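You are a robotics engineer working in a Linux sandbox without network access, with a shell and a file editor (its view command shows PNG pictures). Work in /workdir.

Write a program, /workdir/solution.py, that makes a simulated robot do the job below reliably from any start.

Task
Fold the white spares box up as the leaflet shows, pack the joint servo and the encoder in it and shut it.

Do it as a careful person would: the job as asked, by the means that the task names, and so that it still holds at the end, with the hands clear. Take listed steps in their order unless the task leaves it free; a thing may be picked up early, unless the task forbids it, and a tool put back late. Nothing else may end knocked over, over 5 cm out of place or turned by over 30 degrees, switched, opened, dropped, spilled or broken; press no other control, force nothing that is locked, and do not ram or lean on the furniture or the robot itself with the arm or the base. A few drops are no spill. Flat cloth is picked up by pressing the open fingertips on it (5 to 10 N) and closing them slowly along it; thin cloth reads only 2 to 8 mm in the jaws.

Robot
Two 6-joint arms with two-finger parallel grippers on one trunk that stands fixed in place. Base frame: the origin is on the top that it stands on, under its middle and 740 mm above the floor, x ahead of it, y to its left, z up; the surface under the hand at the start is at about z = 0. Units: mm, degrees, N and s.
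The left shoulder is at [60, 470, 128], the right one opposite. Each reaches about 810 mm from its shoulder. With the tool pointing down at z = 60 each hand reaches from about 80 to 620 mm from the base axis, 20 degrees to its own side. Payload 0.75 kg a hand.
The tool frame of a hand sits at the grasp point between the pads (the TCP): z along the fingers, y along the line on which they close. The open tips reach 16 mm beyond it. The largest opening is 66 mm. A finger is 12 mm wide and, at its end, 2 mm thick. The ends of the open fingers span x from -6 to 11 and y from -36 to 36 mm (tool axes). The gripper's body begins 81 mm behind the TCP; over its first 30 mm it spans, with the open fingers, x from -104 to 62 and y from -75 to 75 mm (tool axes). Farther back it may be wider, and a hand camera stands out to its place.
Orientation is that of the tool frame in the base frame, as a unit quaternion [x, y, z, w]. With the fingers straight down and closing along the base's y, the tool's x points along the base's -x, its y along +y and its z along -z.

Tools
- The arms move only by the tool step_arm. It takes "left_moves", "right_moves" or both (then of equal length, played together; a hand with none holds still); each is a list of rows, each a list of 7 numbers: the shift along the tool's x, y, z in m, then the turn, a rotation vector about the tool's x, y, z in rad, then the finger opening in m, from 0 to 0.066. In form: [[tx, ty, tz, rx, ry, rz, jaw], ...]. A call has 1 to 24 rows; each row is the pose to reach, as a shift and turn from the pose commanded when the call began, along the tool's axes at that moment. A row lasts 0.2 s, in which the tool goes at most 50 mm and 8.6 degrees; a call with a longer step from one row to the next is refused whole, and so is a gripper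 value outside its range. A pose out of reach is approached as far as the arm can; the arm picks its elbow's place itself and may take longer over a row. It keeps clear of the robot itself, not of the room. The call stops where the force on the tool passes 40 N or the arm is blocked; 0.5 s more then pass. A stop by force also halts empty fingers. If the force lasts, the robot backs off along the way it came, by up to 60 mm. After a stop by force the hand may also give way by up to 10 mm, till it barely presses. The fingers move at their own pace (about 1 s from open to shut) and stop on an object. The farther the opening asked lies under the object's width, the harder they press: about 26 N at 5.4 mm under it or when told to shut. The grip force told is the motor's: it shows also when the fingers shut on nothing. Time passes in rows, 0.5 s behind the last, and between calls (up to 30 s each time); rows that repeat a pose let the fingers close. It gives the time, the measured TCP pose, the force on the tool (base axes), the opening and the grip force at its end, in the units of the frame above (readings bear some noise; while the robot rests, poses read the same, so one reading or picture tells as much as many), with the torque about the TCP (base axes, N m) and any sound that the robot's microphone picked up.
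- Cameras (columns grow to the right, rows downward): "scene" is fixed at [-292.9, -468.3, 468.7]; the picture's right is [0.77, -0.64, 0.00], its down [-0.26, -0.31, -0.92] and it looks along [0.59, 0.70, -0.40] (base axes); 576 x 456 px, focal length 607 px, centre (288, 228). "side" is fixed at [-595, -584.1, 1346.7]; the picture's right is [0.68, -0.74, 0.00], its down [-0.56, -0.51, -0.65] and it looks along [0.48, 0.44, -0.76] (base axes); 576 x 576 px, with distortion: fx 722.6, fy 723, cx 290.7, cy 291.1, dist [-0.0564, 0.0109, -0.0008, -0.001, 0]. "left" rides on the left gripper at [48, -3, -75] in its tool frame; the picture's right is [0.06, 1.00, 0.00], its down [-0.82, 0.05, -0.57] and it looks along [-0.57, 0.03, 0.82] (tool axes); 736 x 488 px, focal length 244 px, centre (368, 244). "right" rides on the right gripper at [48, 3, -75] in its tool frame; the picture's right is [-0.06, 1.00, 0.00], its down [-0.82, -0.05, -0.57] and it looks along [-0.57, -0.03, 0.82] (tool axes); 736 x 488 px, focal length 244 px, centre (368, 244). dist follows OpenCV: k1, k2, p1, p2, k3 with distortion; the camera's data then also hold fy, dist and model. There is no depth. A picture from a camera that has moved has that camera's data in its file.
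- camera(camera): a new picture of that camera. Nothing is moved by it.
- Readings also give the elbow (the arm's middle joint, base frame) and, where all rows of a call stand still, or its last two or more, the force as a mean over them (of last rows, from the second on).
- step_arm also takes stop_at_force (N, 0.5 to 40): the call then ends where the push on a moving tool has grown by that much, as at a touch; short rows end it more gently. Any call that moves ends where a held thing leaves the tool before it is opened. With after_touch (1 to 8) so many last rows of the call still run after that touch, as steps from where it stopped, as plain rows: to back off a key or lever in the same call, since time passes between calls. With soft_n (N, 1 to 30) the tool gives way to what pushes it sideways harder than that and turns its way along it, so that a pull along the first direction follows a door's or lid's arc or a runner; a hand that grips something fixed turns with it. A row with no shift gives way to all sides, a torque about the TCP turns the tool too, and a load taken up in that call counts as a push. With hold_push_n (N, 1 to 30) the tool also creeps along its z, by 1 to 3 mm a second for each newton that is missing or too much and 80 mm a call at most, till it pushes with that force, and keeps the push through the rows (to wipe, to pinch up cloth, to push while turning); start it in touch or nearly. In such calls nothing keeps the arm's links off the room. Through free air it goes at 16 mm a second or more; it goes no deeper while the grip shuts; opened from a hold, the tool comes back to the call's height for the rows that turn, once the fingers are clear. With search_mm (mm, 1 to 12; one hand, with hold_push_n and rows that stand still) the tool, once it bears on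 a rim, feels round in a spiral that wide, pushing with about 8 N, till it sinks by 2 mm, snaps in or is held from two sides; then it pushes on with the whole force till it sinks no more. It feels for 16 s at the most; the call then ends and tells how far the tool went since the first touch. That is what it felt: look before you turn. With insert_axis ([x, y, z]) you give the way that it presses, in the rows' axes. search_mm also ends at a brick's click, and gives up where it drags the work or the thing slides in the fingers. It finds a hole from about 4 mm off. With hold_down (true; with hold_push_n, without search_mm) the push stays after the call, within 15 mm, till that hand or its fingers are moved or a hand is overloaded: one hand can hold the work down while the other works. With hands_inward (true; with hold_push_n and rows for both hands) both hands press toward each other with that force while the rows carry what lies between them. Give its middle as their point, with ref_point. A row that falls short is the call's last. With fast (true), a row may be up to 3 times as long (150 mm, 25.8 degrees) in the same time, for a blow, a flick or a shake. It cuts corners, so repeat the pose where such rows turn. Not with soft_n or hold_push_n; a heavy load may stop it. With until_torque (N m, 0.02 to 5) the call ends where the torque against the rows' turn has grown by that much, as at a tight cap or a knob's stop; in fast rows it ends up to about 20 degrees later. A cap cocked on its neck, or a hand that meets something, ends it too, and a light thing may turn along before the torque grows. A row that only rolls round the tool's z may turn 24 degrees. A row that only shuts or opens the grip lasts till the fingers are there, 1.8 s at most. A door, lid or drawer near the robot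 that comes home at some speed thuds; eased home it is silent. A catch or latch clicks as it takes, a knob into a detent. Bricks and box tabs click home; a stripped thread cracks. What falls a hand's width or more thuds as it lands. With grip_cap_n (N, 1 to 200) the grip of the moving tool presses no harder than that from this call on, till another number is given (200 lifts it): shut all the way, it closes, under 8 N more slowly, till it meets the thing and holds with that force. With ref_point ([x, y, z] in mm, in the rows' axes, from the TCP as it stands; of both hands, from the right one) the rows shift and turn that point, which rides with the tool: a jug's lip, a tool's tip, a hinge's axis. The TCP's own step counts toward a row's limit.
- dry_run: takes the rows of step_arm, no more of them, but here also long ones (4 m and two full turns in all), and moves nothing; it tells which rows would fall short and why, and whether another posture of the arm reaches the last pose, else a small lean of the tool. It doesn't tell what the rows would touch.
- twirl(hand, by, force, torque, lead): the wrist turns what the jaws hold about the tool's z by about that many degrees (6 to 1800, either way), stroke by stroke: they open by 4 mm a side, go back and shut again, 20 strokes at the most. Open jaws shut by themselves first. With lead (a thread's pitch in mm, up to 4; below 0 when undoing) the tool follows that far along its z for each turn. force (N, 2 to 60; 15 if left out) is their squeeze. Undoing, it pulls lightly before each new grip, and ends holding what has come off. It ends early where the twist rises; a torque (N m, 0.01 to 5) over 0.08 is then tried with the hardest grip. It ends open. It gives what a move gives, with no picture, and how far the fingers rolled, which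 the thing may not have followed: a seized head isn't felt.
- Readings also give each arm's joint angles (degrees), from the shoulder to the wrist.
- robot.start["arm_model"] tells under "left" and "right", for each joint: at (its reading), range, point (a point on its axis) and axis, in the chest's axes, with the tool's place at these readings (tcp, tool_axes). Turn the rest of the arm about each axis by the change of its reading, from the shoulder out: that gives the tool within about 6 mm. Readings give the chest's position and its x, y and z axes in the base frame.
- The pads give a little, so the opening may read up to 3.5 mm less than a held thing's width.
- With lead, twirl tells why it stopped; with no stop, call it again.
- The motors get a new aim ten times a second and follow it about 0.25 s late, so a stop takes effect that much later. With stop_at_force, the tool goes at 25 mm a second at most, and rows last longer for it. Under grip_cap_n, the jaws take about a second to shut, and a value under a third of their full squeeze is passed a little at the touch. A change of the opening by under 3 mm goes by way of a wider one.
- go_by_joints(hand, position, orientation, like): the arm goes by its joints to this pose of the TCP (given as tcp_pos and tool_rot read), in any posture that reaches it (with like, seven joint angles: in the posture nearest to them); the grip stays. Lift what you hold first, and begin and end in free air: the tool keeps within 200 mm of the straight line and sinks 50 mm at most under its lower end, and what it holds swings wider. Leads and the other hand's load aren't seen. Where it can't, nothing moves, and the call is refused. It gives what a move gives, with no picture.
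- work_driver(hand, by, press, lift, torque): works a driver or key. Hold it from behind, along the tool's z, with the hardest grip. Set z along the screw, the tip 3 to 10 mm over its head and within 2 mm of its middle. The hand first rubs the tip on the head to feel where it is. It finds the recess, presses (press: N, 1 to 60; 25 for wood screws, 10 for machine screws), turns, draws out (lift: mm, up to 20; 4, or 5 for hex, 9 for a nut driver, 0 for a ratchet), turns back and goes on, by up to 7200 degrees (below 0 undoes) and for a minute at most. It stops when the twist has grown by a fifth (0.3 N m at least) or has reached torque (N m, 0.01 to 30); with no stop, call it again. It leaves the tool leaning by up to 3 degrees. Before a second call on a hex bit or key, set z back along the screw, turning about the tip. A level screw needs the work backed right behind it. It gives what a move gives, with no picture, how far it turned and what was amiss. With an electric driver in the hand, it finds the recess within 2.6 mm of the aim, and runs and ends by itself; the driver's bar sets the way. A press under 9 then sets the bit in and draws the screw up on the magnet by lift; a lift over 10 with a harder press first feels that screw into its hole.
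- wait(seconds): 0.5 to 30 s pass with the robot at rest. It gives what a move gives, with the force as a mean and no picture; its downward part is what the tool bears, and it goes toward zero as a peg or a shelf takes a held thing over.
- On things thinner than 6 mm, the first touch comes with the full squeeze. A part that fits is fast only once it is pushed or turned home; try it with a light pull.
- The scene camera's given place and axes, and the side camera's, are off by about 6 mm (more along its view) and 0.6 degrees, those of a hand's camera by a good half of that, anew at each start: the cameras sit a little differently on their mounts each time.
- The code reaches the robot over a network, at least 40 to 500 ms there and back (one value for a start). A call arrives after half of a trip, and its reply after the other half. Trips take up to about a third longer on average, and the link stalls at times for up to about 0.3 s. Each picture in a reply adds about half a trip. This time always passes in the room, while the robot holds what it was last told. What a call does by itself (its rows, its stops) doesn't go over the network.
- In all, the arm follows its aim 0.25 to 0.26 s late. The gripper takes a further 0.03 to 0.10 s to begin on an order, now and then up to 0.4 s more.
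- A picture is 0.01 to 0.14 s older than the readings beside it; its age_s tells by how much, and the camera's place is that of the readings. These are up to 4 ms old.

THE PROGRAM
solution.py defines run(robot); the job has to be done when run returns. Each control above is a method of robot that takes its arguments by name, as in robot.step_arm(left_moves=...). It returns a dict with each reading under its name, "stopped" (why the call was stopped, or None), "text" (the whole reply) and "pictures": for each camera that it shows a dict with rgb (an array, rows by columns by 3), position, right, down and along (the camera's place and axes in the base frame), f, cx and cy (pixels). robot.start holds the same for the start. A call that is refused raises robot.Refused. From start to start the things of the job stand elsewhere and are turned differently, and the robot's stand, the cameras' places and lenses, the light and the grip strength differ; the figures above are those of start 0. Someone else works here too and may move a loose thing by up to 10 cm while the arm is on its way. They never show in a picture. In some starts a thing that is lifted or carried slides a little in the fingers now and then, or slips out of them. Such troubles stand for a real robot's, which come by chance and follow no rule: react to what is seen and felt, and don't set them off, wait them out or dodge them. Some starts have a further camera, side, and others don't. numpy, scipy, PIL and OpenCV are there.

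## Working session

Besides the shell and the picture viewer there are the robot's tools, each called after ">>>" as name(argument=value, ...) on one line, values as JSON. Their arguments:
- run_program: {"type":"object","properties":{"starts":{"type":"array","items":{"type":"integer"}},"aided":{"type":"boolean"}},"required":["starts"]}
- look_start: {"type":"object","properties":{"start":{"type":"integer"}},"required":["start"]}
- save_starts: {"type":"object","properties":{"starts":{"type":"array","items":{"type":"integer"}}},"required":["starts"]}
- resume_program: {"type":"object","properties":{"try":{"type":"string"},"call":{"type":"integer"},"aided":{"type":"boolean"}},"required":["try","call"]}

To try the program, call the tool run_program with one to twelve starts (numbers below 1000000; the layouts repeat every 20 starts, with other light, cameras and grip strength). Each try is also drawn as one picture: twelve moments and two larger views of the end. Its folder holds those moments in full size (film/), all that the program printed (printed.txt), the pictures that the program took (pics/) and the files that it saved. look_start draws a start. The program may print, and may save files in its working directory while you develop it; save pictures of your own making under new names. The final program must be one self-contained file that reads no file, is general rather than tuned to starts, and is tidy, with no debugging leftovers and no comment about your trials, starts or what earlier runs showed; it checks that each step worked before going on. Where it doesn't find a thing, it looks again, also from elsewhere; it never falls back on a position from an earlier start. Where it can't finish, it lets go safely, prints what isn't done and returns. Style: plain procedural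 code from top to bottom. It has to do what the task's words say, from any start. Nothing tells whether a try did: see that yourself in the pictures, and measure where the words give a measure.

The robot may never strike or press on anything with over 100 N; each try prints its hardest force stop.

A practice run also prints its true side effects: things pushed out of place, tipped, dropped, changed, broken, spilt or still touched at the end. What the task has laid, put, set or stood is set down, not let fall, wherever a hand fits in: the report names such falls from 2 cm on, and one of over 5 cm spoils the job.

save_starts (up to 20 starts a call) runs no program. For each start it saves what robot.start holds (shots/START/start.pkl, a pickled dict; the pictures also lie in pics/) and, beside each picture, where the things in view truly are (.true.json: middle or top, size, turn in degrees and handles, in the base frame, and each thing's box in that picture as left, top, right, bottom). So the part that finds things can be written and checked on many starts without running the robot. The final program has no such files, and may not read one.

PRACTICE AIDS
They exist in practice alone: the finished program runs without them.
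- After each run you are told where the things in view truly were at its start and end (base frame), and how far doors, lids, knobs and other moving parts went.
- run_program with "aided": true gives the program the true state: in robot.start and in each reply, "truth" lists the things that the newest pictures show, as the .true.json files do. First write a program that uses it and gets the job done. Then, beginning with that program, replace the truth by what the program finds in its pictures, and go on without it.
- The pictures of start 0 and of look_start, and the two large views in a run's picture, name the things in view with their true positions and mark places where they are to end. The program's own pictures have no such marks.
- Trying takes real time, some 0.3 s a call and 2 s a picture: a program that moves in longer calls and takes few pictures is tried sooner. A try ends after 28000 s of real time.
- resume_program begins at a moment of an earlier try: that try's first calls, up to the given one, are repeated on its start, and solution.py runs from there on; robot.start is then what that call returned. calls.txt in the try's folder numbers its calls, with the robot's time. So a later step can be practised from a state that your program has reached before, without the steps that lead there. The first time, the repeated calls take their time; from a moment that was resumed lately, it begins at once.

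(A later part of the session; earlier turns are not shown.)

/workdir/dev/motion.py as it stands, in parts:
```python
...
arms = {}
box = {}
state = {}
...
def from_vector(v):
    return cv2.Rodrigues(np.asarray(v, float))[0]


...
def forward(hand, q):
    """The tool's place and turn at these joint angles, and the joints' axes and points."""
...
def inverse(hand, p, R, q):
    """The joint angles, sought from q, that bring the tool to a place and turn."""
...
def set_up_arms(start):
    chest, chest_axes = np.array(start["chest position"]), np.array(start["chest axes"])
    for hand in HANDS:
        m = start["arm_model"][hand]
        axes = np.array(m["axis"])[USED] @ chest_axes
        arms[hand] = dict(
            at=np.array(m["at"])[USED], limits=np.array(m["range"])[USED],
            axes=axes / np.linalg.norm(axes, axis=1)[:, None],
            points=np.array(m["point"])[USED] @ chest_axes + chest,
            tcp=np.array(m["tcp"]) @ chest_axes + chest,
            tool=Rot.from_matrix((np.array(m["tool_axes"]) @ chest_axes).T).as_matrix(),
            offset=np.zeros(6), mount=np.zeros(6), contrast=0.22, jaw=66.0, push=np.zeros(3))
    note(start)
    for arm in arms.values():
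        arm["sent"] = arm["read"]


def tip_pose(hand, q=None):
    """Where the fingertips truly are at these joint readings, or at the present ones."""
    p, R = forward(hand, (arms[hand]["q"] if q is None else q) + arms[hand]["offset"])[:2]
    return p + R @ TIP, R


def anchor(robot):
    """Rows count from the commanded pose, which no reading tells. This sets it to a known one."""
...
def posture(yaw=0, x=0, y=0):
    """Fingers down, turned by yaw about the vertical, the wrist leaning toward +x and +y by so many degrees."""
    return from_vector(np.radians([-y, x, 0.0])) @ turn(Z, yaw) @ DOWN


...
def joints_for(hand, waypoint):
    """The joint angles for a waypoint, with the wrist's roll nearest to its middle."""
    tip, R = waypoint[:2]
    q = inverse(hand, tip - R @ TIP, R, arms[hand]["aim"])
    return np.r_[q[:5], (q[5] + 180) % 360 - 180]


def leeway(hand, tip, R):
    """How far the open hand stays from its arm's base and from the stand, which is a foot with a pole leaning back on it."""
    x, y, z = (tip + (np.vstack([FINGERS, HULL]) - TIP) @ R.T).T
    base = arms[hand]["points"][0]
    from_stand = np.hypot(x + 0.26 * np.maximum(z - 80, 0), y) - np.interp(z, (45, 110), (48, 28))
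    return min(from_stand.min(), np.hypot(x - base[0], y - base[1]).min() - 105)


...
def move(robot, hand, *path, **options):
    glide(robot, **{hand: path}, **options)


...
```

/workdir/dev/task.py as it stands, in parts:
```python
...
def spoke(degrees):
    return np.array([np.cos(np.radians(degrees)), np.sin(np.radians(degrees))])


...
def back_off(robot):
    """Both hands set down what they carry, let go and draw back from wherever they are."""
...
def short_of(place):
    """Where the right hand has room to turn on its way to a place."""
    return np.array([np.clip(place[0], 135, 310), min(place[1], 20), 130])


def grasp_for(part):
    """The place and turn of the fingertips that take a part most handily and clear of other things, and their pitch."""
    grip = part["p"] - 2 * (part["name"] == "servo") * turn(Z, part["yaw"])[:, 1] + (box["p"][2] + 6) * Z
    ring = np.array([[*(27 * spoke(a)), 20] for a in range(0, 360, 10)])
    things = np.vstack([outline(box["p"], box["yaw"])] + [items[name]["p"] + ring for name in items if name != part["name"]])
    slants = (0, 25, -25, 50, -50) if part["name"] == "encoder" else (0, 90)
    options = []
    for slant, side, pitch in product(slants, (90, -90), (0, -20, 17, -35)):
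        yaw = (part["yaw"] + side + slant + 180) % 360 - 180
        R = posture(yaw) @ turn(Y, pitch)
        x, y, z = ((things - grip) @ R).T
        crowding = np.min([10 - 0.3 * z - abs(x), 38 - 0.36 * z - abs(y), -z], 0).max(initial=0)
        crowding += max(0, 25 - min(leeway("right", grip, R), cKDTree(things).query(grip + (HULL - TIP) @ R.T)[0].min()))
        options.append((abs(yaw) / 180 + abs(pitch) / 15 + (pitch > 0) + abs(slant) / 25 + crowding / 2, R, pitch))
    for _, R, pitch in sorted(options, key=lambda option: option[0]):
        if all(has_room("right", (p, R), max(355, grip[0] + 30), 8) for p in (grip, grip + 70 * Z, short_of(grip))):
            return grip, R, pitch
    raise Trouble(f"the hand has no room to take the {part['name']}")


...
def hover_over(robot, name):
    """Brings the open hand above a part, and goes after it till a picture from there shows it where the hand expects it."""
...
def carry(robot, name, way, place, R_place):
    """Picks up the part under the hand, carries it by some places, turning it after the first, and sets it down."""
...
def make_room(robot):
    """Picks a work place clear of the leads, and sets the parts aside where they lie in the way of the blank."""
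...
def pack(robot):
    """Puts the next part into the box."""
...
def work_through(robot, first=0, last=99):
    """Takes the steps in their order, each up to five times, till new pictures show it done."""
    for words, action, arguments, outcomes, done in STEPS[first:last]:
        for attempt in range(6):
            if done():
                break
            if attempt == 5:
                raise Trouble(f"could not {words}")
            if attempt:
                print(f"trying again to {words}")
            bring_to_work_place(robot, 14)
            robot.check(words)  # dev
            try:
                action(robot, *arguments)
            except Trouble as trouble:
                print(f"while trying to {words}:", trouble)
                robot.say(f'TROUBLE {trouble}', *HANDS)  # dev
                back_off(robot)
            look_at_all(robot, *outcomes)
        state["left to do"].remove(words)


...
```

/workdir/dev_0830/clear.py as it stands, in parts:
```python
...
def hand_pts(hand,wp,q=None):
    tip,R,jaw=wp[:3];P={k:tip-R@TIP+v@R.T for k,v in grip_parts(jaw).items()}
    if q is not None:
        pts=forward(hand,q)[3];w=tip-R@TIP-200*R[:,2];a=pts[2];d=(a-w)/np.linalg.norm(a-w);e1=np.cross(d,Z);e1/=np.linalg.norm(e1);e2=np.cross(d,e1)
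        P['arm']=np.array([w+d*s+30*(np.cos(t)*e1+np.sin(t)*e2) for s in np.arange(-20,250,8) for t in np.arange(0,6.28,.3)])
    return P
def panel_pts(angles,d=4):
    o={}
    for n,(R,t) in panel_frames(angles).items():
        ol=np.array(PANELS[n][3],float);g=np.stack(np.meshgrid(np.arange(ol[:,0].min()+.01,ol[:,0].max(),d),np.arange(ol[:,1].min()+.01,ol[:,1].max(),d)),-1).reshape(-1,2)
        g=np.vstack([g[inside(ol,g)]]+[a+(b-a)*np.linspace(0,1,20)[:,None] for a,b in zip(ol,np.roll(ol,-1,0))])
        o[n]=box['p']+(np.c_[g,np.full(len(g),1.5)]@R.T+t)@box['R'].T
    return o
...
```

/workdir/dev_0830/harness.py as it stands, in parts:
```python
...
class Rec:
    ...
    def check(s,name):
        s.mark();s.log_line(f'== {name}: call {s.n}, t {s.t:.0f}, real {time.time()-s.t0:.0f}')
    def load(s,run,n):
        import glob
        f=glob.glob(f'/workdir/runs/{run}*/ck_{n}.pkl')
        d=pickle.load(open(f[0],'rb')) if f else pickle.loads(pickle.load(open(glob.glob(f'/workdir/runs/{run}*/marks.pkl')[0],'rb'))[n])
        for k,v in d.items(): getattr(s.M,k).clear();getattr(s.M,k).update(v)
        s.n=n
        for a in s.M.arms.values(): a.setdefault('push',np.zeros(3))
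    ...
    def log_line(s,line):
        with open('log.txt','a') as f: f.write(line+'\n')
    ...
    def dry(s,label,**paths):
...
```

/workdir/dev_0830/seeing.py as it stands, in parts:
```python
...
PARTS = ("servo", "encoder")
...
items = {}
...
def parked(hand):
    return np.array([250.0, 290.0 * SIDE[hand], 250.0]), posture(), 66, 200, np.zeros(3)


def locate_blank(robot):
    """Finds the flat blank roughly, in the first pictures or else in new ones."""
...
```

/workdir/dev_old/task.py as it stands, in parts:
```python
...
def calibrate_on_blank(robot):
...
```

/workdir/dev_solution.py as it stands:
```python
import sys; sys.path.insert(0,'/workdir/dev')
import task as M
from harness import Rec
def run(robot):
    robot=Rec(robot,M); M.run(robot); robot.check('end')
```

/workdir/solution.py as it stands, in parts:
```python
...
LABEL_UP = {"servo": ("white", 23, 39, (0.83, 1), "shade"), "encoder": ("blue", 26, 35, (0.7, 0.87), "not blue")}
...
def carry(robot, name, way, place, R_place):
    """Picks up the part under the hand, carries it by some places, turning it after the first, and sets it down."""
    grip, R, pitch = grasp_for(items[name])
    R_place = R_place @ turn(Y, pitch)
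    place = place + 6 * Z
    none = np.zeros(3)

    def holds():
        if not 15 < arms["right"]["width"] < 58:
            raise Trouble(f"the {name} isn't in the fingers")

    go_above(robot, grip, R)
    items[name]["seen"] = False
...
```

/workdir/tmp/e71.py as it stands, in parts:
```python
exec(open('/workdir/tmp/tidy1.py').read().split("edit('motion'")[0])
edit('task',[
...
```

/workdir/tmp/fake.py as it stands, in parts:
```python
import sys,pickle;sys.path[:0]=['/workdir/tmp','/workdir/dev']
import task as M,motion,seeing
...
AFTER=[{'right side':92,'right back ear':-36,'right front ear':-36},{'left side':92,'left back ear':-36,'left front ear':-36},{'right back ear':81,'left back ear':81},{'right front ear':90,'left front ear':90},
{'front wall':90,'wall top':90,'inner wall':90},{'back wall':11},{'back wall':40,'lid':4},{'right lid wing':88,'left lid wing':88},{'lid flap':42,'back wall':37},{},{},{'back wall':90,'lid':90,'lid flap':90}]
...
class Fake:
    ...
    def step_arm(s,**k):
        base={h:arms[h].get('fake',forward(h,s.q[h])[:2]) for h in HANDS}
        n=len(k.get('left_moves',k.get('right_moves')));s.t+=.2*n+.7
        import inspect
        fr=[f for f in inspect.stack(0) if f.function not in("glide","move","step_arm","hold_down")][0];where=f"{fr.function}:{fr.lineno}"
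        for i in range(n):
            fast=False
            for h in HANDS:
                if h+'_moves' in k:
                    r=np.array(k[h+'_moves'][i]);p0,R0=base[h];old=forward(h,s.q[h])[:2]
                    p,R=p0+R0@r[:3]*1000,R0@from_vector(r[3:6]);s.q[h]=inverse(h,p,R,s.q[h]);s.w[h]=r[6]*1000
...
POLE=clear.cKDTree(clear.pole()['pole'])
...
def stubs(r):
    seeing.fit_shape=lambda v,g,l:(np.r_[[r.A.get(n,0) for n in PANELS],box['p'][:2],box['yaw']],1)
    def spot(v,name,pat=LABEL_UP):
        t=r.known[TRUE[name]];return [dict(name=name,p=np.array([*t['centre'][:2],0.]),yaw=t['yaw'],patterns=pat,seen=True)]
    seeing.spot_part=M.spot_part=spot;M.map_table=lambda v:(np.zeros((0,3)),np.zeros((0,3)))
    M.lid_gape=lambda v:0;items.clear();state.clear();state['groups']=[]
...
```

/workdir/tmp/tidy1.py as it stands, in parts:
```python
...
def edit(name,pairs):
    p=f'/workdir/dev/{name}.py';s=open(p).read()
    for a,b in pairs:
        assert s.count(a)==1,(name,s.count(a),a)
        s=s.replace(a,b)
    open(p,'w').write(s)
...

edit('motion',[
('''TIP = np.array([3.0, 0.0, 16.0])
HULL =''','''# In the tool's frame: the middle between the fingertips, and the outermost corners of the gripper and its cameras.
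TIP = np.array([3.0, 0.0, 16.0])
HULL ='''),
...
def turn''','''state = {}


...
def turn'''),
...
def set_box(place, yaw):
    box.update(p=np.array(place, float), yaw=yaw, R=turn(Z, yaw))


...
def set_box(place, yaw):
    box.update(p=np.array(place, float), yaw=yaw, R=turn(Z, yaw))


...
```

```bash
cd /workdir; export OMP_NUM_THREADS=1; cat > tmp/e72.py <<'EOF'
exec(open('/workdir/tmp/tidy1.py').read().split("edit('motion'")[0])
edit('task',[
('''    options = []
    for slant, side''','''    options, nearest = [], cKDTree(things).query
    for slant, side'''),
('cKDTree(things).query(grip + (HULL - TIP) @ R.T)[0].min()','nearest(grip + (HULL - TIP) @ R.T)[0].min()'),
('''max(355, grip[0] + 30), 8) for p in''','''max(355, grip[0] + 30), 6) for p in''')])
EOF
python tmp/e72.py; cat > tmp/reach3.py <<'EOF'
import sys;sys.path[:0]=['/workdir/tmp','/workdir/dev']
from fake import *
mode=sys.argv[1];rng=np.random.default_rng(int(sys.argv[2]))
r=Fake(11);stubs(r);r.check_gaps=False;state['clear y']=40;anchor(r);r.held=40
set_box([207,40,0] if mode=='pack' else [265,118,0],0)
A={}
if mode=='pack':
    for a in AFTER[:9]: A.update(a)
box.update(angles=A,loose=set())
seeing.spot_part=M.spot_part=lambda v,name,pat=LABEL_UP:[dict(items[name],seen=True)]
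BOX=clear.cKDTree(np.vstack([v for k,v in clear.panel_pts(A).items() if k!='floor']))
o=Fake.step_arm;worst={}
def rec(s,**k):
    q0=s.q['right'].copy();p0,R0=forward('right',q0)[:2];rep=o(s,**k);q=q0
    for row in k.get('right_moves',[])[1::2]:
        row=np.array(row);q=inverse('right',p0+R0@row[:3]*1000,R0@from_vector(row[3:6]),q);tip,R=tip_pose('right',q)
        P=clear.hand_pts('right',(tip,R,max(40,row[6]*1000)),q)
        def w(key,v): worst[key]=min(worst.get(key,(1e9,)),(round(v),tuple(tip.round().astype(int).tolist())))
        w('leeway',leeway('right',tip,R));w('arm',POLE.query(P['arm'][::3])[0].min())
        if mode=='pack':
            w('finger',BOX.query(P['finger'])[0].min());w('body',BOX.query(np.vstack([P[n] for n in('cam','d405','rail')])[::2])[0].min())
    return rep
Fake.step_arm=rec
for n in range(int(sys.argv[3])):
    name=PARTS[n%2];yaw=rng.uniform(-180,180)
    if n%4<3: az=rng.uniform(-100,-20 if mode=='pack' else 20);p=rng.uniform(80,100)*np.array([*spoke(az),0])
    else: p=np.array([60,-470,0])+rng.uniform(155,180)*np.array([*spoke(rng.uniform(50,110)),0])
    items['servo']=dict(name='servo',p=np.array([238,40,0.] if mode=='pack' else [400,-200,0.]),yaw=90,patterns=LABEL_UP,seen=True)
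    items['encoder']=dict(name='encoder',p=np.array([400,-200,0.]),yaw=90,patterns=LABEL_UP,seen=True)
    items[name]=dict(name=name,p=p,yaw=yaw,patterns=LABEL_UP,seen=True)
    move(r,'right',parked('right'));move(r,'right',(np.array([330,-130,240.]),posture(0,-25,-10),66,200,np.zeros(3)));worst.clear()
    try:
        g,R,pitch=grasp_for(items[name]);s=f'pitch {pitch} roll {joints_for("right",(g,R))[5]:.0f}'
        if mode=='pack': pack(r)
        else:
            spot=np.array([130,-200,0.]);hover_over(r,name)
            carry(r,name,[(3*items[name]["p"]+spot)/4+30*Z,spot+30*Z],spot,posture())
    except Trouble as t: s=f'TROUBLE {t}'
    print(name[:3],p[:2],f'{yaw:.0f}',s,*[f'{k}{v}'.replace(' ','') for k,v in worst.items()],flush=True)
EOF
python tmp/reach3.py pack 1 24 > tmp/r3a.txt 2>&1 & python tmp/reach3.py aside 1 32 > tmp/r3b.txt 2>&1; wait; cat tmp/r3a.txt; echo; cat tmp/r3b.txt
```

```text
ser [ 76. -34.] 4 pitch 17 roll 66 leeway(18,(76,-36,6)) arm(109,(76,-36,6)) finger(14,(238,40,9)) body(24,(76,-36,6))
enc [ 23. -85.] 162 pitch -35 roll -18 leeway(26,(23,-85,6)) arm(31,(175,40,9)) finger(1,(175,40,9)) body(31,(175,40,9))
ser [ 35. -84.] 118 pitch 17 roll 139 leeway(36,(37,-83,6)) arm(113,(37,-83,6)) finger(14,(238,40,9)) body(45,(238,40,9))
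enc [  83. -298.] -170 pitch 17 roll -10 leeway(32,(83,-298,6)) arm(188,(175,40,9)) finger(16,(175,-65,68)) body(37,(175,40,9))
ser [ 69. -52.] -61 pitch 17 roll 133 leeway(23,(67,-53,6)) arm(111,(67,-53,6)) finger(7,(67,-53,6)) body(45,(238,40,9))
enc [  1. -88.] -17 pitch -35 roll 11 leeway(27,(1,-88,6)) arm(31,(175,40,9)) finger(1,(175,40,9)) body(31,(175,40,9))
ser [ 18. -93.] -107 pitch -35 roll 95 leeway(29,(16,-93,6)) arm(81,(238,40,9)) finger(14,(238,-65,68)) body(2,(238,40,9))
enc [   6. -312.] -79 pitch 17 roll 27 leeway(15,(49,-312,94)) arm(188,(175,40,9)) finger(16,(175,-65,68)) body(37,(175,40,9))
ser [ 67. -61.] 166 pitch 17 roll 81 leeway(25,(68,-59,6)) arm(115,(68,-59,6)) finger(14,(238,40,9)) body(41,(68,-59,6))
enc [  5. -99.] -80 pitch -35 roll 105 leeway(25,(22,-100,36)) arm(31,(175,40,9)) finger(1,(175,40,9)) body(31,(175,40,9))
ser [ -1. -92.] 6 pitch -35 roll 55 leeway(32,(-1,-95,6)) arm(81,(238,40,9)) finger(14,(238,-65,68)) body(2,(238,40,9))
enc [  16. -306.] 100 pitch 17 roll 26 leeway(21,(55,-306,94)) arm(188,(175,40,9)) finger(16,(175,-65,68)) body(37,(175,40,9))
ser [ 48. -75.] -166 pitch -35 roll -79 leeway(28,(47,-74,6)) arm(81,(238,40,9)) finger(14,(238,-65,68)) body(2,(238,40,9))
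enc [ 64. -73.] -158 pitch 17 roll 142 leeway(36,(64,-73,6)) arm(122,(64,-73,6)) finger(16,(175,-65,68)) body(37,(175,40,9))
ser [ 18. -95.] 33 pitch 17 roll 134 leeway(35,(19,-97,6)) arm(115,(19,-97,6)) finger(14,(238,40,9)) body(45,(238,40,9))
enc [  45. -303.] 3 pitch 17 roll 1 leeway(29,(63,-303,87)) arm(182,(73,-260,36)) finger(16,(175,-65,68)) body(37,(175,40,9))
ser [ 77. -53.] -127 pitch 17 roll 102 leeway(37,(76,-52,6)) arm(119,(76,-52,6)) finger(1,(76,-52,6)) body(41,(76,-52,6))
enc [  9. -96.] 103 pitch -35 roll 102 leeway(26,(25,-100,36)) arm(31,(175,40,9)) finger(1,(175,40,9)) body(31,(175,40,9))
ser [ -6. -97.] -111 pitch -35 roll 100 leeway(26,(-8,-96,6)) arm(81,(238,40,9)) finger(14,(238,-65,68)) body(2,(238,40,9))
enc [  96. -297.] 130 pitch 17 roll 22 leeway(34,(96,-297,6)) arm(188,(175,40,9)) finger(16,(175,-65,68)) body(37,(175,40,9))
ser [-15. -92.] -81 pitch -35 roll 46 leeway(28,(-17,-92,6)) arm(81,(238,40,9)) finger(14,(238,-65,68)) body(2,(238,40,9))
enc [ 72. -47.] 79 pitch 17 roll 79 leeway(24,(72,-47,6)) arm(112,(72,-47,6)) finger(16,(175,-65,68)) body(28,(72,-47,6))
ser [ 63. -72.] -103 pitch 17 roll 80 leeway(23,(61,-72,6)) arm(115,(61,-72,6)) finger(14,(238,40,9)) body(41,(61,-72,6))
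enc [  90. -314.] 167 pitch 17 roll 1 leeway(22,(90,-314,6)) arm(188,(175,40,9)) finger(16,(175,-65,68)) body(37,(175,40,9))

ser [80. 20.] 4 pitch 17 roll 69 leeway(28,(81,18,6)) arm(115,(81,18,6))
enc [ 41. -79.] 162 pitch -35 roll -49 leeway(27,(41,-79,6)) arm(143,(130,-200,6))
ser [ 57. -71.] 118 pitch 17 roll 135 leeway(32,(59,-70,6)) arm(118,(59,-70,6))
enc [  83. -298.] -170 pitch 17 roll -10 leeway(32,(83,-298,6)) arm(182,(95,-273,36))
ser [86. -8.] -61 pitch 17 roll 47 leeway(15,(84,-9,6)) arm(112,(84,-9,6))
enc [  9. -88.] -17 pitch -35 roll -13 leeway(26,(9,-88,6)) arm(143,(130,-200,6))
ser [ 35. -88.] -107 pitch -20 roll 39 leeway(21,(33,-88,6)) arm(105,(33,-88,6))
enc [   6. -312.] -79 pitch 17 roll 27 leeway(15,(49,-312,94)) arm(195,(47,-275,36))
ser [ 88. -20.] 166 pitch 17 roll 81 leeway(38,(89,-19,6)) arm(119,(89,-19,6))
enc [ 16. -98.] -80 pitch -20 roll 64 leeway(25,(16,-98,6)) arm(100,(16,-98,6))
ser [  6. -92.] 6 pitch -35 roll 45 leeway(32,(6,-94,6)) arm(143,(130,-200,6))
enc [  16. -306.] 100 pitch 17 roll 26 leeway(21,(55,-306,94)) arm(195,(35,-288,36))
ser [ 72. -53.] -166 pitch -20 roll -29 leeway(14,(71,-51,6)) arm(110,(71,-51,6))
enc [ 89. -38.] -158 pitch 17 roll 108 leeway(36,(89,-38,6)) arm(122,(89,-38,6))
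ser [ 35. -90.] 33 pitch 17 roll 131 leeway(40,(36,-92,6)) arm(120,(36,-92,6))
enc [  45. -303.] 3 pitch 17 roll 1 leeway(29,(63,-303,87)) arm(175,(66,-277,36))
ser [94. -3.] -127 pitch 17 roll 104 leeway(21,(92,-2,6)) arm(114,(92,-2,6))
enc [ 22. -94.] 103 pitch -20 roll 57 leeway(22,(22,-94,6)) arm(99,(22,-94,6))
ser [ -0. -97.] -111 pitch -35 roll 100 leeway(27,(-2,-96,6)) arm(143,(130,-200,6))
enc [  96. -297.] 130 pitch 17 roll 22 leeway(34,(96,-297,6)) arm(224,(130,-200,6))
ser [-15. -92.] -81 pitch -35 roll 46 leeway(28,(-17,-92,6)) arm(143,(130,-200,6))
enc [86.  0.] 79 pitch 17 roll 81 leeway(30,(86,0,6)) arm(115,(86,0,6))
ser [ 88. -38.] -103 pitch 17 roll 79 leeway(38,(86,-38,6)) arm(121,(86,-38,6))
enc [  90. -314.] 167 pitch 17 roll 1 leeway(22,(90,-314,6)) arm(211,(100,-286,36))
ser [ 60. -70.] 142 pitch 17 roll 105 leeway(35,(61,-68,6)) arm(119,(61,-68,6))
enc [ 93. -32.] -171 pitch -20 roll -60 leeway(24,(93,-32,6)) arm(120,(93,-32,6))
ser [93. 10.] 118 pitch 17 roll 48 leeway(28,(99,-25,36)) arm(123,(94,11,6))
enc [ 140. -315.] -92 pitch 17 roll 23 leeway(31,(140,-315,6)) arm(224,(130,-200,6))
ser [ -4. -96.] 119 pitch 17 roll 146 leeway(28,(-2,-96,6)) arm(107,(-2,-96,6))
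enc [ 50. -71.] -121 pitch 17 roll 99 leeway(23,(50,-71,6)) arm(112,(50,-71,6))
ser [ 17. -86.] 69 pitch -35 roll 97 leeway(20,(19,-87,6)) arm(140,(19,-87,6))
enc [ 101. -314.] -178 pitch 17 roll 5 leeway(22,(101,-314,6)) arm(222,(108,-285,36))
```

```bash
cd /workdir; export OMP_NUM_THREADS=1; cat > tmp/e73.py <<'EOF'
exec(open('/workdir/tmp/tidy1.py').read().split("edit('motion'")[0])
edit('task',[
('''    R_place = R_place @ turn(Y, pitch)
''','''    # A hand that leans farther than this would meet the box's wall.
    R_place = R_place @ turn(Y, max(pitch, -25))
''')])
EOF
python tmp/e73.py; python tmp/reach3.py pack 1 14 2>&1 | grep "pitch -35"; cp dev_solution.py solution.py
```

```text
enc [ 23. -85.] 162 pitch -35 roll -18 leeway(26,(23,-85,6)) arm(65,(175,40,9)) finger(8,(175,40,9)) body(33,(175,40,9))
enc [  1. -88.] -17 pitch -35 roll 11 leeway(27,(1,-88,6)) arm(65,(175,40,9)) finger(8,(175,40,9)) body(33,(175,40,9))
ser [ 18. -93.] -107 pitch -35 roll 95 leeway(29,(16,-93,6)) arm(116,(238,40,9)) finger(15,(238,-65,68)) body(18,(238,40,9))
enc [  5. -99.] -80 pitch -35 roll 105 leeway(25,(22,-100,36)) arm(65,(175,40,9)) finger(8,(175,40,9)) body(33,(175,40,9))
ser [ -1. -92.] 6 pitch -35 roll 55 leeway(32,(-1,-95,6)) arm(116,(238,40,9)) finger(15,(238,-65,68)) body(18,(238,40,9))
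ser [ 48. -75.] -166 pitch -35 roll -79 leeway(28,(47,-74,6)) arm(116,(238,40,9)) finger(15,(238,-65,68)) body(18,(238,40,9))
```

>>> run_program(starts=[405,419,422], aided=true)

```text
start 405: the program ran to its end; ended at 968 s after 391 calls; force stops 0; side effects: none; picture: runs/071_start405/film.png
truly, at the start (base frame, mm): white spares box middle [265.0, 118.0, 2.0], turned -17.0 degrees; joint servo middle [335.0, -181.0, 10.0], turned -85.0 degrees; white spares box inside top [265.0, 119.0, 3.0], turned -17.0 degrees; encoder middle [128.0, -68.0, 10.0], turned -166.0 degrees; white spares box right side middle [361.0, 88.0, 2.0], turned to -0.0 degrees (shut 90.0, open 0.0); white spares box right back ear middle [393.0, 189.0, 2.0], turned to 0.0 degrees (shut 90.0, open 0.0); white spares box right front ear middle [329.0, -15.0, 2.0], turned to -0.0 degrees (shut 90.0, open 0.0); white spares box back wall middle [296.0, 219.0, 2.0], turned to -0.0 degrees (shut 90.0, open 0.0); white spares box inner wall middle [217.0, -37.0, 2.0], turned to 0.0 degrees (shut 90.0, open 0.0); white spares box front wall middle [233.0, 16.0, 2.0], turned to -0.0 degrees (shut 90.0, open 0.0); white spares box wall top middle [225.0, -11.0, 2.0], turned to -0.0 degrees (shut 90.0, open 0.0); red patch lead middle [317.0, -291.0, 3.0]; white spares box left side middle [168.0, 148.0, 2.0], turned to -0.0 degrees (shut 90.0, open 0.0); yellow patch lead middle [402.0, -291.0, 3.0]; white spares box right lid wing middle [414.0, 292.0, 2.0], turned to 0.0 degrees (shut 90.0, open 0.0); white spares box left back ear middle [200.0, 248.0, 2.0], turned to 0.0 degrees (shut 90.0, open 0.0)
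truly, at the end (base frame, mm): white spares box middle [216.0, 37.0, 2.0], turned 1.0 degrees; joint servo middle [240.0, 39.0, 13.0], turned 90.0 degrees; white spares box inside top [216.0, 38.0, 3.0], turned 1.0 degrees; encoder middle [182.0, 40.0, 13.0], turned 91.0 degrees; white spares box wall top middle [217.0, -42.0, 50.0], turned to 92.5 degrees (shut 90.0, open 0.0); white spares box lid flap middle [217.0, -34.0, 32.0], turned to 87.3 degrees (shut 90.0, open 0.0); white spares box front wall middle [217.0, -45.0, 26.0], turned to 89.4 degrees (shut 90.0, open 0.0); white spares box inner wall middle [217.0, -38.0, 26.0], turned to 86.7 degrees (shut 90.0, open 0.0); white spares box back wall middle [215.0, 119.0, 26.0], turned to 87.4 degrees (shut 90.0, open 0.0); white spares box right back ear middle [264.0, 116.0, 26.0], turned to 89.4 degrees (shut 90.0, open 0.0); white spares box left front ear middle [170.0, -43.0, 26.0], turned to 89.6 degrees (shut 90.0, open 0.0); white spares box lid middle [216.0, 44.0, 51.0], turned to 92.2 degrees (shut 90.0, open 0.0); white spares box left back ear middle [166.0, 114.0, 26.0], turned to 89.4 degrees (shut 90.0, open 0.0); white spares box right lid wing middle [288.0, 42.0, 32.0], turned to 88.6 degrees (shut 90.0, open 0.0); white spares box right side middle [292.0, 38.0, 26.0], turned to 90.0 degrees (shut 90.0, open 0.0); white spares box left lid wing middle [143.0, 39.0, 32.0], turned to 88.2 degrees (shut 90.0, open 0.0)
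truly, parts that move: white spares box right side turns from 90 (shut) to 0 (open) degrees: -0 at the start, -0 to 160 on the way, 90 at the end; white spares box right back ear turns from 90 (shut) to 0 (open) degrees: 0 at the start, -75.5 to 154.1 on the way, 89.4 at the end; white spares box right front ear turns from 90 (shut) to 0 (open) degrees: -0 at the start, -75.5 to 154.4 on the way, 89.6 at the end; white spares box back wall turns from 90 (shut) to 0 (open) degrees: -0 at the start, -0.1 to 90.5 on the way, 87.4 at the end; white spares box inner wall turns from 90 (shut) to 0 (open) degrees: 0 at the start, -0.1 to 109.4 on the way, 86.7 at the end; white spares box front wall turns from 90 (shut) to 0 (open) degrees: -0 at the start, -0.1 to 91 on the way, 89.4 at the end; white spares box wall top turns from 90 (shut) to 0 (open) degrees: -0 at the start, -1.4 to 97.2 on the way, 92.5 at the end; white spares box left side turns from 90 (shut) to 0 (open) degrees: -0 at the start, -0 to 156.8 on the way, 90 at the end
The box is folded, packed and shut.

start 419: the program ran to its end; ended at 880 s after 369 calls; force stops 0; side effects: none; picture: runs/071_start419/film.png
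truly, at the start (base frame, mm): white spares box middle [176.0, 86.0, 2.0], turned -39.0 degrees; joint servo middle [149.0, -111.0, 10.0], turned -98.0 degrees; white spares box inside top [177.0, 88.0, 3.0], turned -39.0 degrees; encoder middle [417.0, -134.0, 10.0], turned -10.0 degrees; leaflet middle [522.0, 184.0, 133.0], turned -91.0 degrees; white spares box right lid wing middle [379.0, 192.0, 2.0], turned to 0.0 degrees (shut 90.0, open 0.0); white spares box lid middle [307.0, 247.0, 2.0], turned to 0.0 degrees (shut 90.0, open 0.0); white spares box right back ear middle [321.0, 105.0, 2.0], turned to 0.0 degrees (shut 90.0, open 0.0); white spares box lid flap middle [367.0, 322.0, 2.0], turned to 0.0 degrees (shut 90.0, open 0.0); white spares box back wall middle [243.0, 169.0, 2.0], turned to -0.0 degrees (shut 90.0, open 0.0); white spares box left lid wing middle [238.0, 307.0, 2.0], turned to 0.0 degrees (shut 90.0, open 0.0); yellow patch lead middle [352.0, -291.0, 3.0]; red patch lead middle [267.0, -291.0, 3.0]; white spares box right front ear middle [186.0, -61.0, 2.0], turned to -0.0 degrees (shut 90.0, open 0.0); white spares box right side middle [254.0, 23.0, 2.0], turned to -0.0 degrees (shut 90.0, open 0.0); white spares box left back ear middle [164.0, 232.0, 2.0], turned to 0.0 degrees (shut 90.0, open 0.0)
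truly, at the end (base frame, mm): white spares box middle [213.0, 33.0, 2.0], turned 3.0 degrees; joint servo middle [249.0, 34.0, 13.0], turned -87.0 degrees; white spares box inside top [213.0, 34.0, 3.0], turned 3.0 degrees; encoder middle [185.0, 30.0, 13.0], turned -86.0 degrees; white spares box wall top middle [217.0, -46.0, 51.0], turned to 87.3 degrees (shut 90.0, open 0.0); white spares box lid flap middle [216.0, -38.0, 33.0], turned to 87.7 degrees (shut 90.0, open 0.0); white spares box front wall middle [217.0, -49.0, 26.0], turned to 89.4 degrees (shut 90.0, open 0.0); white spares box right front ear middle [264.0, -44.0, 26.0], turned to 89.6 degrees (shut 90.0, open 0.0); white spares box inner wall middle [216.0, -42.0, 27.0], turned to 91.9 degrees (shut 90.0, open 0.0); white spares box left front ear middle [169.0, -48.0, 26.0], turned to 89.6 degrees (shut 90.0, open 0.0); white spares box back wall middle [209.0, 115.0, 26.0], turned to 87.3 degrees (shut 90.0, open 0.0); white spares box right back ear middle [258.0, 113.0, 26.0], turned to 89.4 degrees (shut 90.0, open 0.0); white spares box lid middle [213.0, 40.0, 52.0], turned to 91.8 degrees (shut 90.0, open 0.0); white spares box left back ear middle [160.0, 109.0, 26.0], turned to 89.4 degrees (shut 90.0, open 0.0); white spares box right lid wing middle [285.0, 40.0, 33.0], turned to 87.8 degrees (shut 90.0, open 0.0); white spares box right side middle [289.0, 36.0, 26.0], turned to 89.6 degrees (shut 90.0, open 0.0)
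truly, parts that move: white spares box right lid wing turns from 90 (shut) to 0 (open) degrees: 0 at the start, 0 to 151.3 on the way, 87.8 at the end; white spares box lid turns from 90 (shut) to 0 (open) degrees: 0 at the start, -1.8 to 91.8 on the way, 91.8 at the end; white spares box right back ear turns from 90 (shut) to 0 (open) degrees: 0 at the start, -74.9 to 153.5 on the way, 89.4 at the end; white spares box lid flap turns from 90 (shut) to 0 (open) degrees: 0 at the start, -16.3 to 97.1 on the way, 87.7 at the end; white spares box back wall turns from 90 (shut) to 0 (open) degrees: -0 at the start, -0.3 to 90.5 on the way, 87.3 at the end; white spares box left lid wing turns from 90 (shut) to 0 (open) degrees: 0 at the start, 0 to 151.4 on the way, 87.9 at the end; white spares box right front ear turns from 90 (shut) to 0 (open) degrees: -0 at the start, -74.9 to 153.3 on the way, 89.6 at the end; white spares box right side turns from 90 (shut) to 0 (open) degrees: -0 at the start, -0 to 159.8 on the way, 89.6 at the end
The box is folded, packed and shut.

start 422: the program ran to its end; ended at 1065 s after 384 calls; force stops 0; side effects: none; picture: runs/071_start422/film.png
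truly, at the start (base frame, mm): white spares box middle [135.0, 224.0, 2.0], turned 9.0 degrees; joint servo middle [98.0, -5.0, 10.0], turned 73.0 degrees; white spares box inside top [135.0, 226.0, 3.0], turned 9.0 degrees; encoder middle [264.0, -44.0, 10.0], turned 87.0 degrees; wiring chart middle [541.0, -497.0, 133.0], turned -90.0 degrees; signal trainer middle [282.0, -498.0, 33.0], turned -90.0 degrees; blue banana plug middle [407.0, -293.0, 6.0], turned -80.0 degrees; blue banana plug middle [367.0, -293.0, 6.0], turned -96.0 degrees; yellow banana plug middle [322.0, -293.0, 6.0], turned -93.0 degrees; red banana plug middle [237.0, -293.0, 6.0], turned -100.0 degrees; red banana plug middle [197.0, -293.0, 6.0], turned -100.0 degrees; white spares box right back ear middle [219.0, 344.0, 2.0], turned to 0.0 degrees (shut 90.0, open 0.0); blue patch lead middle [387.0, -192.0, 3.0]; white spares box right lid wing middle [194.0, 446.0, 2.0], turned to 0.0 degrees (shut 90.0, open 0.0); yellow patch lead middle [302.0, -191.0, 3.0]; white spares box right side middle [235.0, 239.0, 2.0], turned to -0.0 degrees (shut 90.0, open 0.0)
truly, at the end (base frame, mm): white spares box middle [202.0, 39.0, 2.0], turned 0.0 degrees; joint servo middle [227.0, 42.0, 13.0], turned 89.0 degrees; white spares box inside top [202.0, 40.0, 3.0], turned 0.0 degrees; encoder middle [167.0, 42.0, 13.0], turned 89.0 degrees; white spares box wall top middle [202.0, -40.0, 50.0], turned to 91.5 degrees (shut 90.0, open 0.0); white spares box lid flap middle [202.0, -32.0, 33.0], turned to 87.9 degrees (shut 90.0, open 0.0); white spares box front wall middle [202.0, -43.0, 26.0], turned to 89.4 degrees (shut 90.0, open 0.0); white spares box right front ear middle [249.0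, -40.0, 26.0], turned to 89.6 degrees (shut 90.0, open 0.0); white spares box inner wall middle [202.0, -36.0, 26.0], turned to 87.7 degrees (shut 90.0, open 0.0); white spares box back wall middle [202.0, 121.0, 26.0], turned to 87.3 degrees (shut 90.0, open 0.0); white spares box left front ear middle [155.0, -40.0, 26.0], turned to 89.6 degrees (shut 90.0, open 0.0); white spares box right back ear middle [251.0, 117.0, 26.0], turned to 89.4 degrees (shut 90.0, open 0.0); white spares box lid middle [202.0, 46.0, 52.0], turned to 91.6 degrees (shut 90.0, open 0.0); white spares box left back ear middle [153.0, 117.0, 26.0], turned to 89.4 degrees (shut 90.0, open 0.0); red patch lead middle [217.0, -191.0, 3.0]; yellow patch lead middle [302.0, -191.0, 3.0]
truly, parts that move: white spares box right back ear turns from 90 (shut) to 0 (open) degrees: 0 at the start, -74.2 to 153.1 on the way, 89.4 at the end; white spares box right lid wing turns from 90 (shut) to 0 (open) degrees: 0 at the start, 0 to 150.7 on the way, 88 at the end; white spares box right side turns from 90 (shut) to 0 (open) degrees: -0 at the start, -0 to 159.6 on the way, 90.1 at the end; white spares box back wall turns from 90 (shut) to 0 (open) degrees: -0 at the start, -0.3 to 90.5 on the way, 87.3 at the end; white spares box right front ear turns from 90 (shut) to 0 (open) degrees: -0 at the start, -74.3 to 154.4 on the way, 89.6 at the end; white spares box left side turns from 90 (shut) to 0 (open) degrees: -0 at the start, -0 to 156.1 on the way, 90.5 at the end; white spares box left back ear turns from 90 (shut) to 0 (open) degrees: 0 at the start, -56.5 to 154.5 on the way, 89.4 at the end; white spares box front wall turns from 90 (shut) to 0 (open) degrees: -0 at the start, -0.1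 to 91.3 on the way, 89.4 at the end
The box is folded, packed and shut.
```

```bash
cd /workdir; python merge.py; for s in 405 419 422; do echo "--- $s"; grep -n "spotted\|holds\|set down\|hitch\|TROUBLE\|== pack\|== shut" runs/071_start$s/log.txt | cut -c1-200; done
```

```text
--- 405
4:[32] spotted servo [ 324.1 -180.7] 275 err[0.8 0.2] 0
5:[32] spotted encoder [120. -67.] -164 err[ 0.3 -1.1] 2
7:[36] spotted servo [ 325.  -180.8] 276 err[1.8 0. ] 1
8:[39] holds r[ 150.5 -268.8    5.3] err[-0.1 -0.6 -0.7] F[-1. -2.  0.] w38.9 | box[265 118 -17   0] servo[ 335 -182   10  -85    0] coder[ 128  -68   10 -166    0]
9:[40] holds r[ 150.8 -268.2   35.1] err[ 0.2  0.1 -0.9] F[ 0.  0. -2.] w38.9 | servo[ 336 -181   40  -85    0]
10:[42] holds r[ -31.6 -365.2   33.6] err[ 0.8 -0.8 -2.4] F[ 0.  5. -2.] w38.9 | servo[ 121 -220   39   89    1]
11:[43] set down r[ -32.  -366.8    4.8] err[ 0.3 -2.4 -1.2] F[-1. -3. -3.] w38.9 | servo[ 120 -221   10   89    1]
12:[51] spotted servo [ 118.  -221.5] 90 err[-0.5  0.4] 1
13:[51] spotted encoder [120. -67.] -164 err[ 0.3 -1.1] 2
14:[54] spotted encoder [120.5 -67. ] -166 err[ 0.8 -1.1] -0
15:[57] holds r[ -75.4 -218.7    6.2] err[ 0.8 -0.9  0.2] F[-1. -1. -0.] w39.3 | 
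16:[58] holds r[ -76.2 -217.3   34.9] err[-0.   0.5 -1.1] F[-2.  4. -1.] w39.3 | coder[ 129  -66   39 -167    0]
17:[59] holds r[-119.9 -350.1   34.3] err[ 0.6 -0.9 -1.7] F[ 0.  3. -1.] w39.3 | coder[  46 -178   38   89    1]
18:[60] set down r[-119.4 -351.     5.6] err[ 1.2 -1.7 -0.4] F[ 2. -2.  6.] w39.3 | coder[  46 -180   10   90    0]
19:[68] spotted servo [ 117.5 -222. ] 90 err[-1.  -0.1] 1
20:[78] spotted encoder [  43.3 -181.8] 94 err[ 1.1 -0.4] 5
64:   hitch stopped in row 5 (right hand): the held thing left the tool; the commanded pose is now the measured one
93:== pack the servo: call 330, t 827, real 1378
94:[334] spotted servo [ 119.  -221.5] 90 err[ 0.2 -0.2] 1
95:[337] holds r[ -94.7 -259.7    7. ] err[-0.  -0.5  1. ] F[-1. -1.  0.] w38.9 | 
96:[338] holds r[ -94.  -258.3   35.4] err[ 0.7  1.  -0.6] F[ 1.  4. -2.] w38.9 | servo[ 120 -219   39   89    0]
97:[339] holds r[  31.9 -140.6   36.5] err[ 0.9 -0.6  0.5] F[1. 0. 0.] w38.9 | servo[244 -99  40  91   0]
98:[340] holds r[31.   1.  72.6] err[-0.   1.1  4.6] F[-4. -8. -2.] w38.9 | servo[240  43  76  91   1]
99:[341] set down r[30.5 -1.  10. ] err[-0.5 -1.   1. ] F[-2. -6.  2.] w38.9 | servo[240  41  13  91   0]
102:== pack the encoder: call 348, t 866, real 1436
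103:[352] spotted encoder [  43.5 -181. ] 90 err[ 0.9 -0.5] 1
104:[355] holds r[-171.9 -217.4    6.3] err[-0.7 -0.7  0.3] F[-1. -1. -1.] w39.4 | 
105:[356] holds r[-172.  -216.6   34.9] err[-0.9  0.1 -1.1] F[ 0.  0. -2.] w39.4 | coder[  46 -179   39   89    0]
106:[357] holds r[ -31.7 -141.    36.6] err[ 0.3 -1.   0.6] F[ 2.  3. -0.] w39.4 | coder[ 185 -100   40   91    0]
107:[358] holds r[-33.1   0.4  68.9] err[-1.1  0.4  0.9] F[1. 6. 1.] w39.4 | coder[180  41  72  91   0]
108:[359] set down r[-32.4  -0.3  10.1] err[-0.4 -0.3  1.1] F[ -4. -10.  -1.] w39.4 | coder[181  40  14  91   0]
111:== shut the lid: call 366, t 907, real 1495
--- 419
4:[32] spotted servo [ 136.1 -110.3] 262 err[ 1.6 -0.6] 1
5:[32] spotted encoder [ 406.5 -137.4] -4 err[-0.2  1. ] 6
7:[35] spotted servo [ 136.6 -109.4] 262 err[2.1 0.3] 0
8:[38] holds r[  99.5 -174.6    5.9] err[ 0.8 -0.8 -0.1] F[-0.  0.  0.] w38.9 | box[176  86 -39   0] servo[ 149 -114   10  -98    0] coder[ 417 -134   10  -10    0]
9:[39] holds r[  98.5 -173.2   36.3] err[-0.2  0.6  0.3] F[-2.  4. -1.] w38.9 | servo[ 149 -112   40  -98    0]
10:[40] holds r[ 158.4 -268.8   34.8] err[ 0.7 -0.1 -1.2] F[-3.  6. -2.] w38.9 | servo[ 135 -223   39  -90    0]
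11:[41] set down r[ 158.9 -270.     6. ] err[ 1.1 -1.2  0. ] F[ 1. -2.  4.] w38.9 | servo[ 134 -224   10  -90    0]
12:[49] spotted servo [ 121. -224.] 270 err[ 2.5 -0.7] 0
13:[49] spotted encoder [ 406.5 -137.5] -4 err[-0.2  0.9] 6
85:== pack the servo: call 297, t 722, real 1225
86:[301] spotted servo [ 122.5 -223.5] 270 err[ 2.  -0.1] 0
87:[304] holds r[ -94.7 -259.2    5.9] err[-0.2 -0.6 -0.1] F[-2. -2. -0.] w38.7 | servo[ 134 -227   10  -90    0]
88:[305] holds r[ -94.2 -258.    36.2] err[0.3 0.6 0.2] F[2. 4. 0.] w38.7 | servo[ 135 -225   40  -90    0]
89:[306] holds r[  30.8 -140.6   35.9] err[-0.2 -0.6 -0.1] F[ 1.  0. -1.] w38.7 | servo[ 255 -102   40  -87    0]
90:[307] holds r[30.2  0.5 67.9] err[-0.8  0.5 -0.1] F[-3. -9. -4.] w38.7 | servo[248  39  72 -87   0]
91:[308] set down r[30.3 -0.9  9.4] err[-0.7 -0.9  0.4] F[-1. -2.  1.] w38.7 | servo[248  38  13 -87   0]
94:== pack the encoder: call 315, t 762, real 1289
95:[327] spotted encoder [ 342.  -114.5] -4 err[0.6 0.6] 5
96:[330] spotted encoder [ 341.5 -113.5] -10 err[0.1 1.6] -1
97:[333] holds r[ 131.4 -159.1    5.5] err[ 0.4 -0.5 -0.5] F[-2. -2.  0.] w39.6 | coder[ 350 -112   10   -9    0]
98:[334] holds r[ 131.8 -157.7   35.2] err[ 0.7  0.8 -0.8] F[ 1.  1. -2.] w39.6 | coder[ 351 -111   40   -9    0]
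99:[335] holds r[ -31.5 -140.1   34.4] err[ 0.5 -0.1 -1.6] F[-0.  0. -4.] w39.6 | coder[ 190 -104   41  -86    0]
100:[336] holds r[-31.4  -1.   67.5] err[ 0.6 -1.  -0.5] F[2. 7. 0.] w39.6 | coder[184  35  74 -86   0]
101:[337] set down r[-31.1  -2.2   7. ] err[ 0.9 -2.2 -2. ] F[-3. -8. -2.] w39.6 | coder[184  34  13 -87   1]
104:== shut the lid: call 344, t 821, real 1380
--- 422
4:[32] spotted servo [107.9  -4. ] 74 err[0.1 1.8] 0
5:[32] spotted encoder [272.5 -43. ] 90 err[ 0.4 -0.1] 3
7:[35] spotted encoder [272.5 -43.5] 88 err[ 0.4 -0.6] 1
8:[38] holds r[  90.1 -288.6    4.9] err[ 0.4 -1.2 -1.1] F[ 2.  4. -0.] w39.4 | box[135 224   9   0] servo[98 -5 10 73  0] coder[264 -45  10  87   0]
9:[39] holds r[  90.6 -287.6   34.8] err[ 0.9 -0.1 -1.2] F[6. 8. 1.] w39.4 | coder[265 -44  40  87   0]
10:[40] holds r[ -85.  -419.1   33.9] err[ 0.3 -0.7 -2.1] F[-1. -1. -4.] w39.4 | coder[ 111 -202   38   89    0]
11:[41] set down r[ -85.2 -419.1    5.6] err[ 0.1 -0.8 -0.4] F[-0.  1.  2.] w39.4 | coder[ 111 -202   10   89    0]
12:[49] spotted servo [107.7  -4.6] 73 err[-0.   1.2] 0
13:[49] spotted encoder [ 121.  -200.5] 90 err[1.3 0.8] 1
14:[52] spotted servo [108.2  -4.4] 73 err[0.4 1.4] 0
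15:[55] holds r[ -64.7 -225.2    5.8] err[ 0.  -1.  -0.2] F[-2. -4. -0.] w39.2 | 
16:[56] holds r[ -65.  -224.9   35.3] err[-0.2 -0.7 -0.7] F[-1. -2. -2.] w39.2 | servo[98 -5 40 73  0]
17:[57] holds r[-153.8 -469.4   34.7] err[ 0.1 -1.1 -1.3] F[ 1.  2. -3.] w39.2 | servo[  47 -262   38   89    0]
18:[58] set down r[-153.8 -468.5    6.5] err[ 0.1 -0.3  0.5] F[-1. -1.  4.] w39.2 | servo[  47 -261   10   89    0]
19:[66] spotted servo [  58. -260.] 90 err[0.1 0.6] 1
20:[66] spotted encoder [ 121.1 -200.2] 90 err[1.4 1.2] 1
95:== pack the servo: call 323, t 903, real 1488
96:[327] spotted servo [  57. -260.] 90 err[-1.4  0.6] 1
97:[330] holds r[-151.4 -301.5    6. ] err[-0.3 -0.1 -0. ] F[-1. -1. -0.] w38.7 | 
98:[331] holds r[-150.4 -301.5   34.7] err[ 0.7 -0.1 -1.3] F[ 1.  1. -2.] w38.7 | servo[  47 -260   39   90    0]
99:[332] holds r[  32.1 -140.1   34.4] err[ 1.1 -0.1 -1.6] F[ 0. -1. -1.] w38.7 | servo[228 -97  39  90   0]
100:[333] holds r[31.8 -0.5 66.9] err[ 0.8 -0.5 -1.1] F[ -4. -10.  -4.] w38.7 | servo[227  43  71  90   0]
101:[334] set down r[31.9 -0.7  8.4] err[ 0.9 -0.7 -0.6] F[-0. -2.  1.] w38.7 | servo[227  43  13  90   0]
104:== pack the encoder: call 341, t 948, real 1555
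105:[345] spotted encoder [ 120.  -200.5] 90 err[-0.2  0.9] 1
106:[348] holds r[ -88.8 -242.9    5.4] err[ 0.5 -0.3 -0.6] F[ 1. -0.  1.] w39.4 | 
107:[349] holds r[ -89.  -242.7   34.4] err[ 0.3 -0.1 -1.6] F[-0.  3. -0.] w39.4 | coder[ 111 -201   39   89    0]
108:[350] holds r[ -31.6 -140.5   35.1] err[ 0.4 -0.5 -0.9] F[-0. -0. -2.] w39.4 | coder[167 -98  40  90   0]
109:[351] holds r[-30.6  -1.3  67.4] err[ 1.4 -1.2 -0.6] F[-1. -3. -2.] w39.4 | coder[167  41  72  90   0]
110:[352] set down r[-31.3  -1.    8.1] err[ 0.7 -1.  -0.9] F[-0. -0.  1.] w39.4 | coder[167  42  13  90   0]
113:== shut the lid: call 359, t 994, real 1622
```

```bash
cd /workdir; cat > tmp/stress.py <<'EOF'
import task as M
from task import *
def put(robot,name,p,yaw):
    """dev: sets a part down at p so that the grasp for (p,yaw) fits it"""
    real=items[name];items[name]=dict(real,p=p,yaw=yaw)
    try: g,Rt,pitch=grasp_for(items[name])
    finally: items[name]=real
    hover_over(robot,name);og=M.grasp_for
    def forced(part):
        g,R,pt=og(part);return g,R@turn(Y,pitch-pt),pitch
    M.grasp_for=forced
    try:
        s=items[name]['p'];out=p*[1,1,0]*135/np.linalg.norm(p[:2]) if np.linalg.norm(p[:2])<135 else p+[0,50,0]
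        carry(robot,name,[s+30*Z,out+40*Z,p+30*Z],p,Rt@turn(Y,-pitch))
    finally: M.grasp_for=og
    move(robot,'right',(short_of(p),tip_pose('right')[1],66,150,np.zeros(3)))
    robot.log_line(f'PUT {name} {p[:2]} pitch {pitch} roll {arms["right"]["q"][5]:.0f}')
EOF
cat > solution.py <<'EOF'
import sys,re,pickle; sys.path[:0]=['/workdir/dev','/workdir/tmp']
import task as M
from task import *
from harness import Rec
from stress import put
def run(robot):
    robot=Rec(robot,M,61)
    _,chest,am=pickle.load(open('/workdir/runs/069_start405/dry.pkl','rb'))
    pics={n:robot.camera(camera=n)['pictures'][n] for n in ('scene','left','right')}
    robot.start={'chest position':chest,'chest axes':np.eye(3),**robot.start,'arm_model':am,'pictures':pics}
    set_up_arms(robot.start);box.update(angles={},loose=set());state.update(groups=[])
    anchor(robot);locate_blank(robot);calibrate_on_blank(robot);make_room(robot);robot.check('room made')
    for k,(r,az,yaw) in enumerate(((84,-90,20),(82,-45,0),(84,-20,60),(80,-60,100),(86,0,135),(82,-80,150))):
        name=PARTS[k%2]
        try:
            put(robot,name,r*np.array([*spoke(az),0])+box['p'][2]*Z,yaw)
            make_room(robot);robot.check('room made')
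        except Trouble as t: print(k,t);back_off(robot)
EOF
```

```text
(no output)
```

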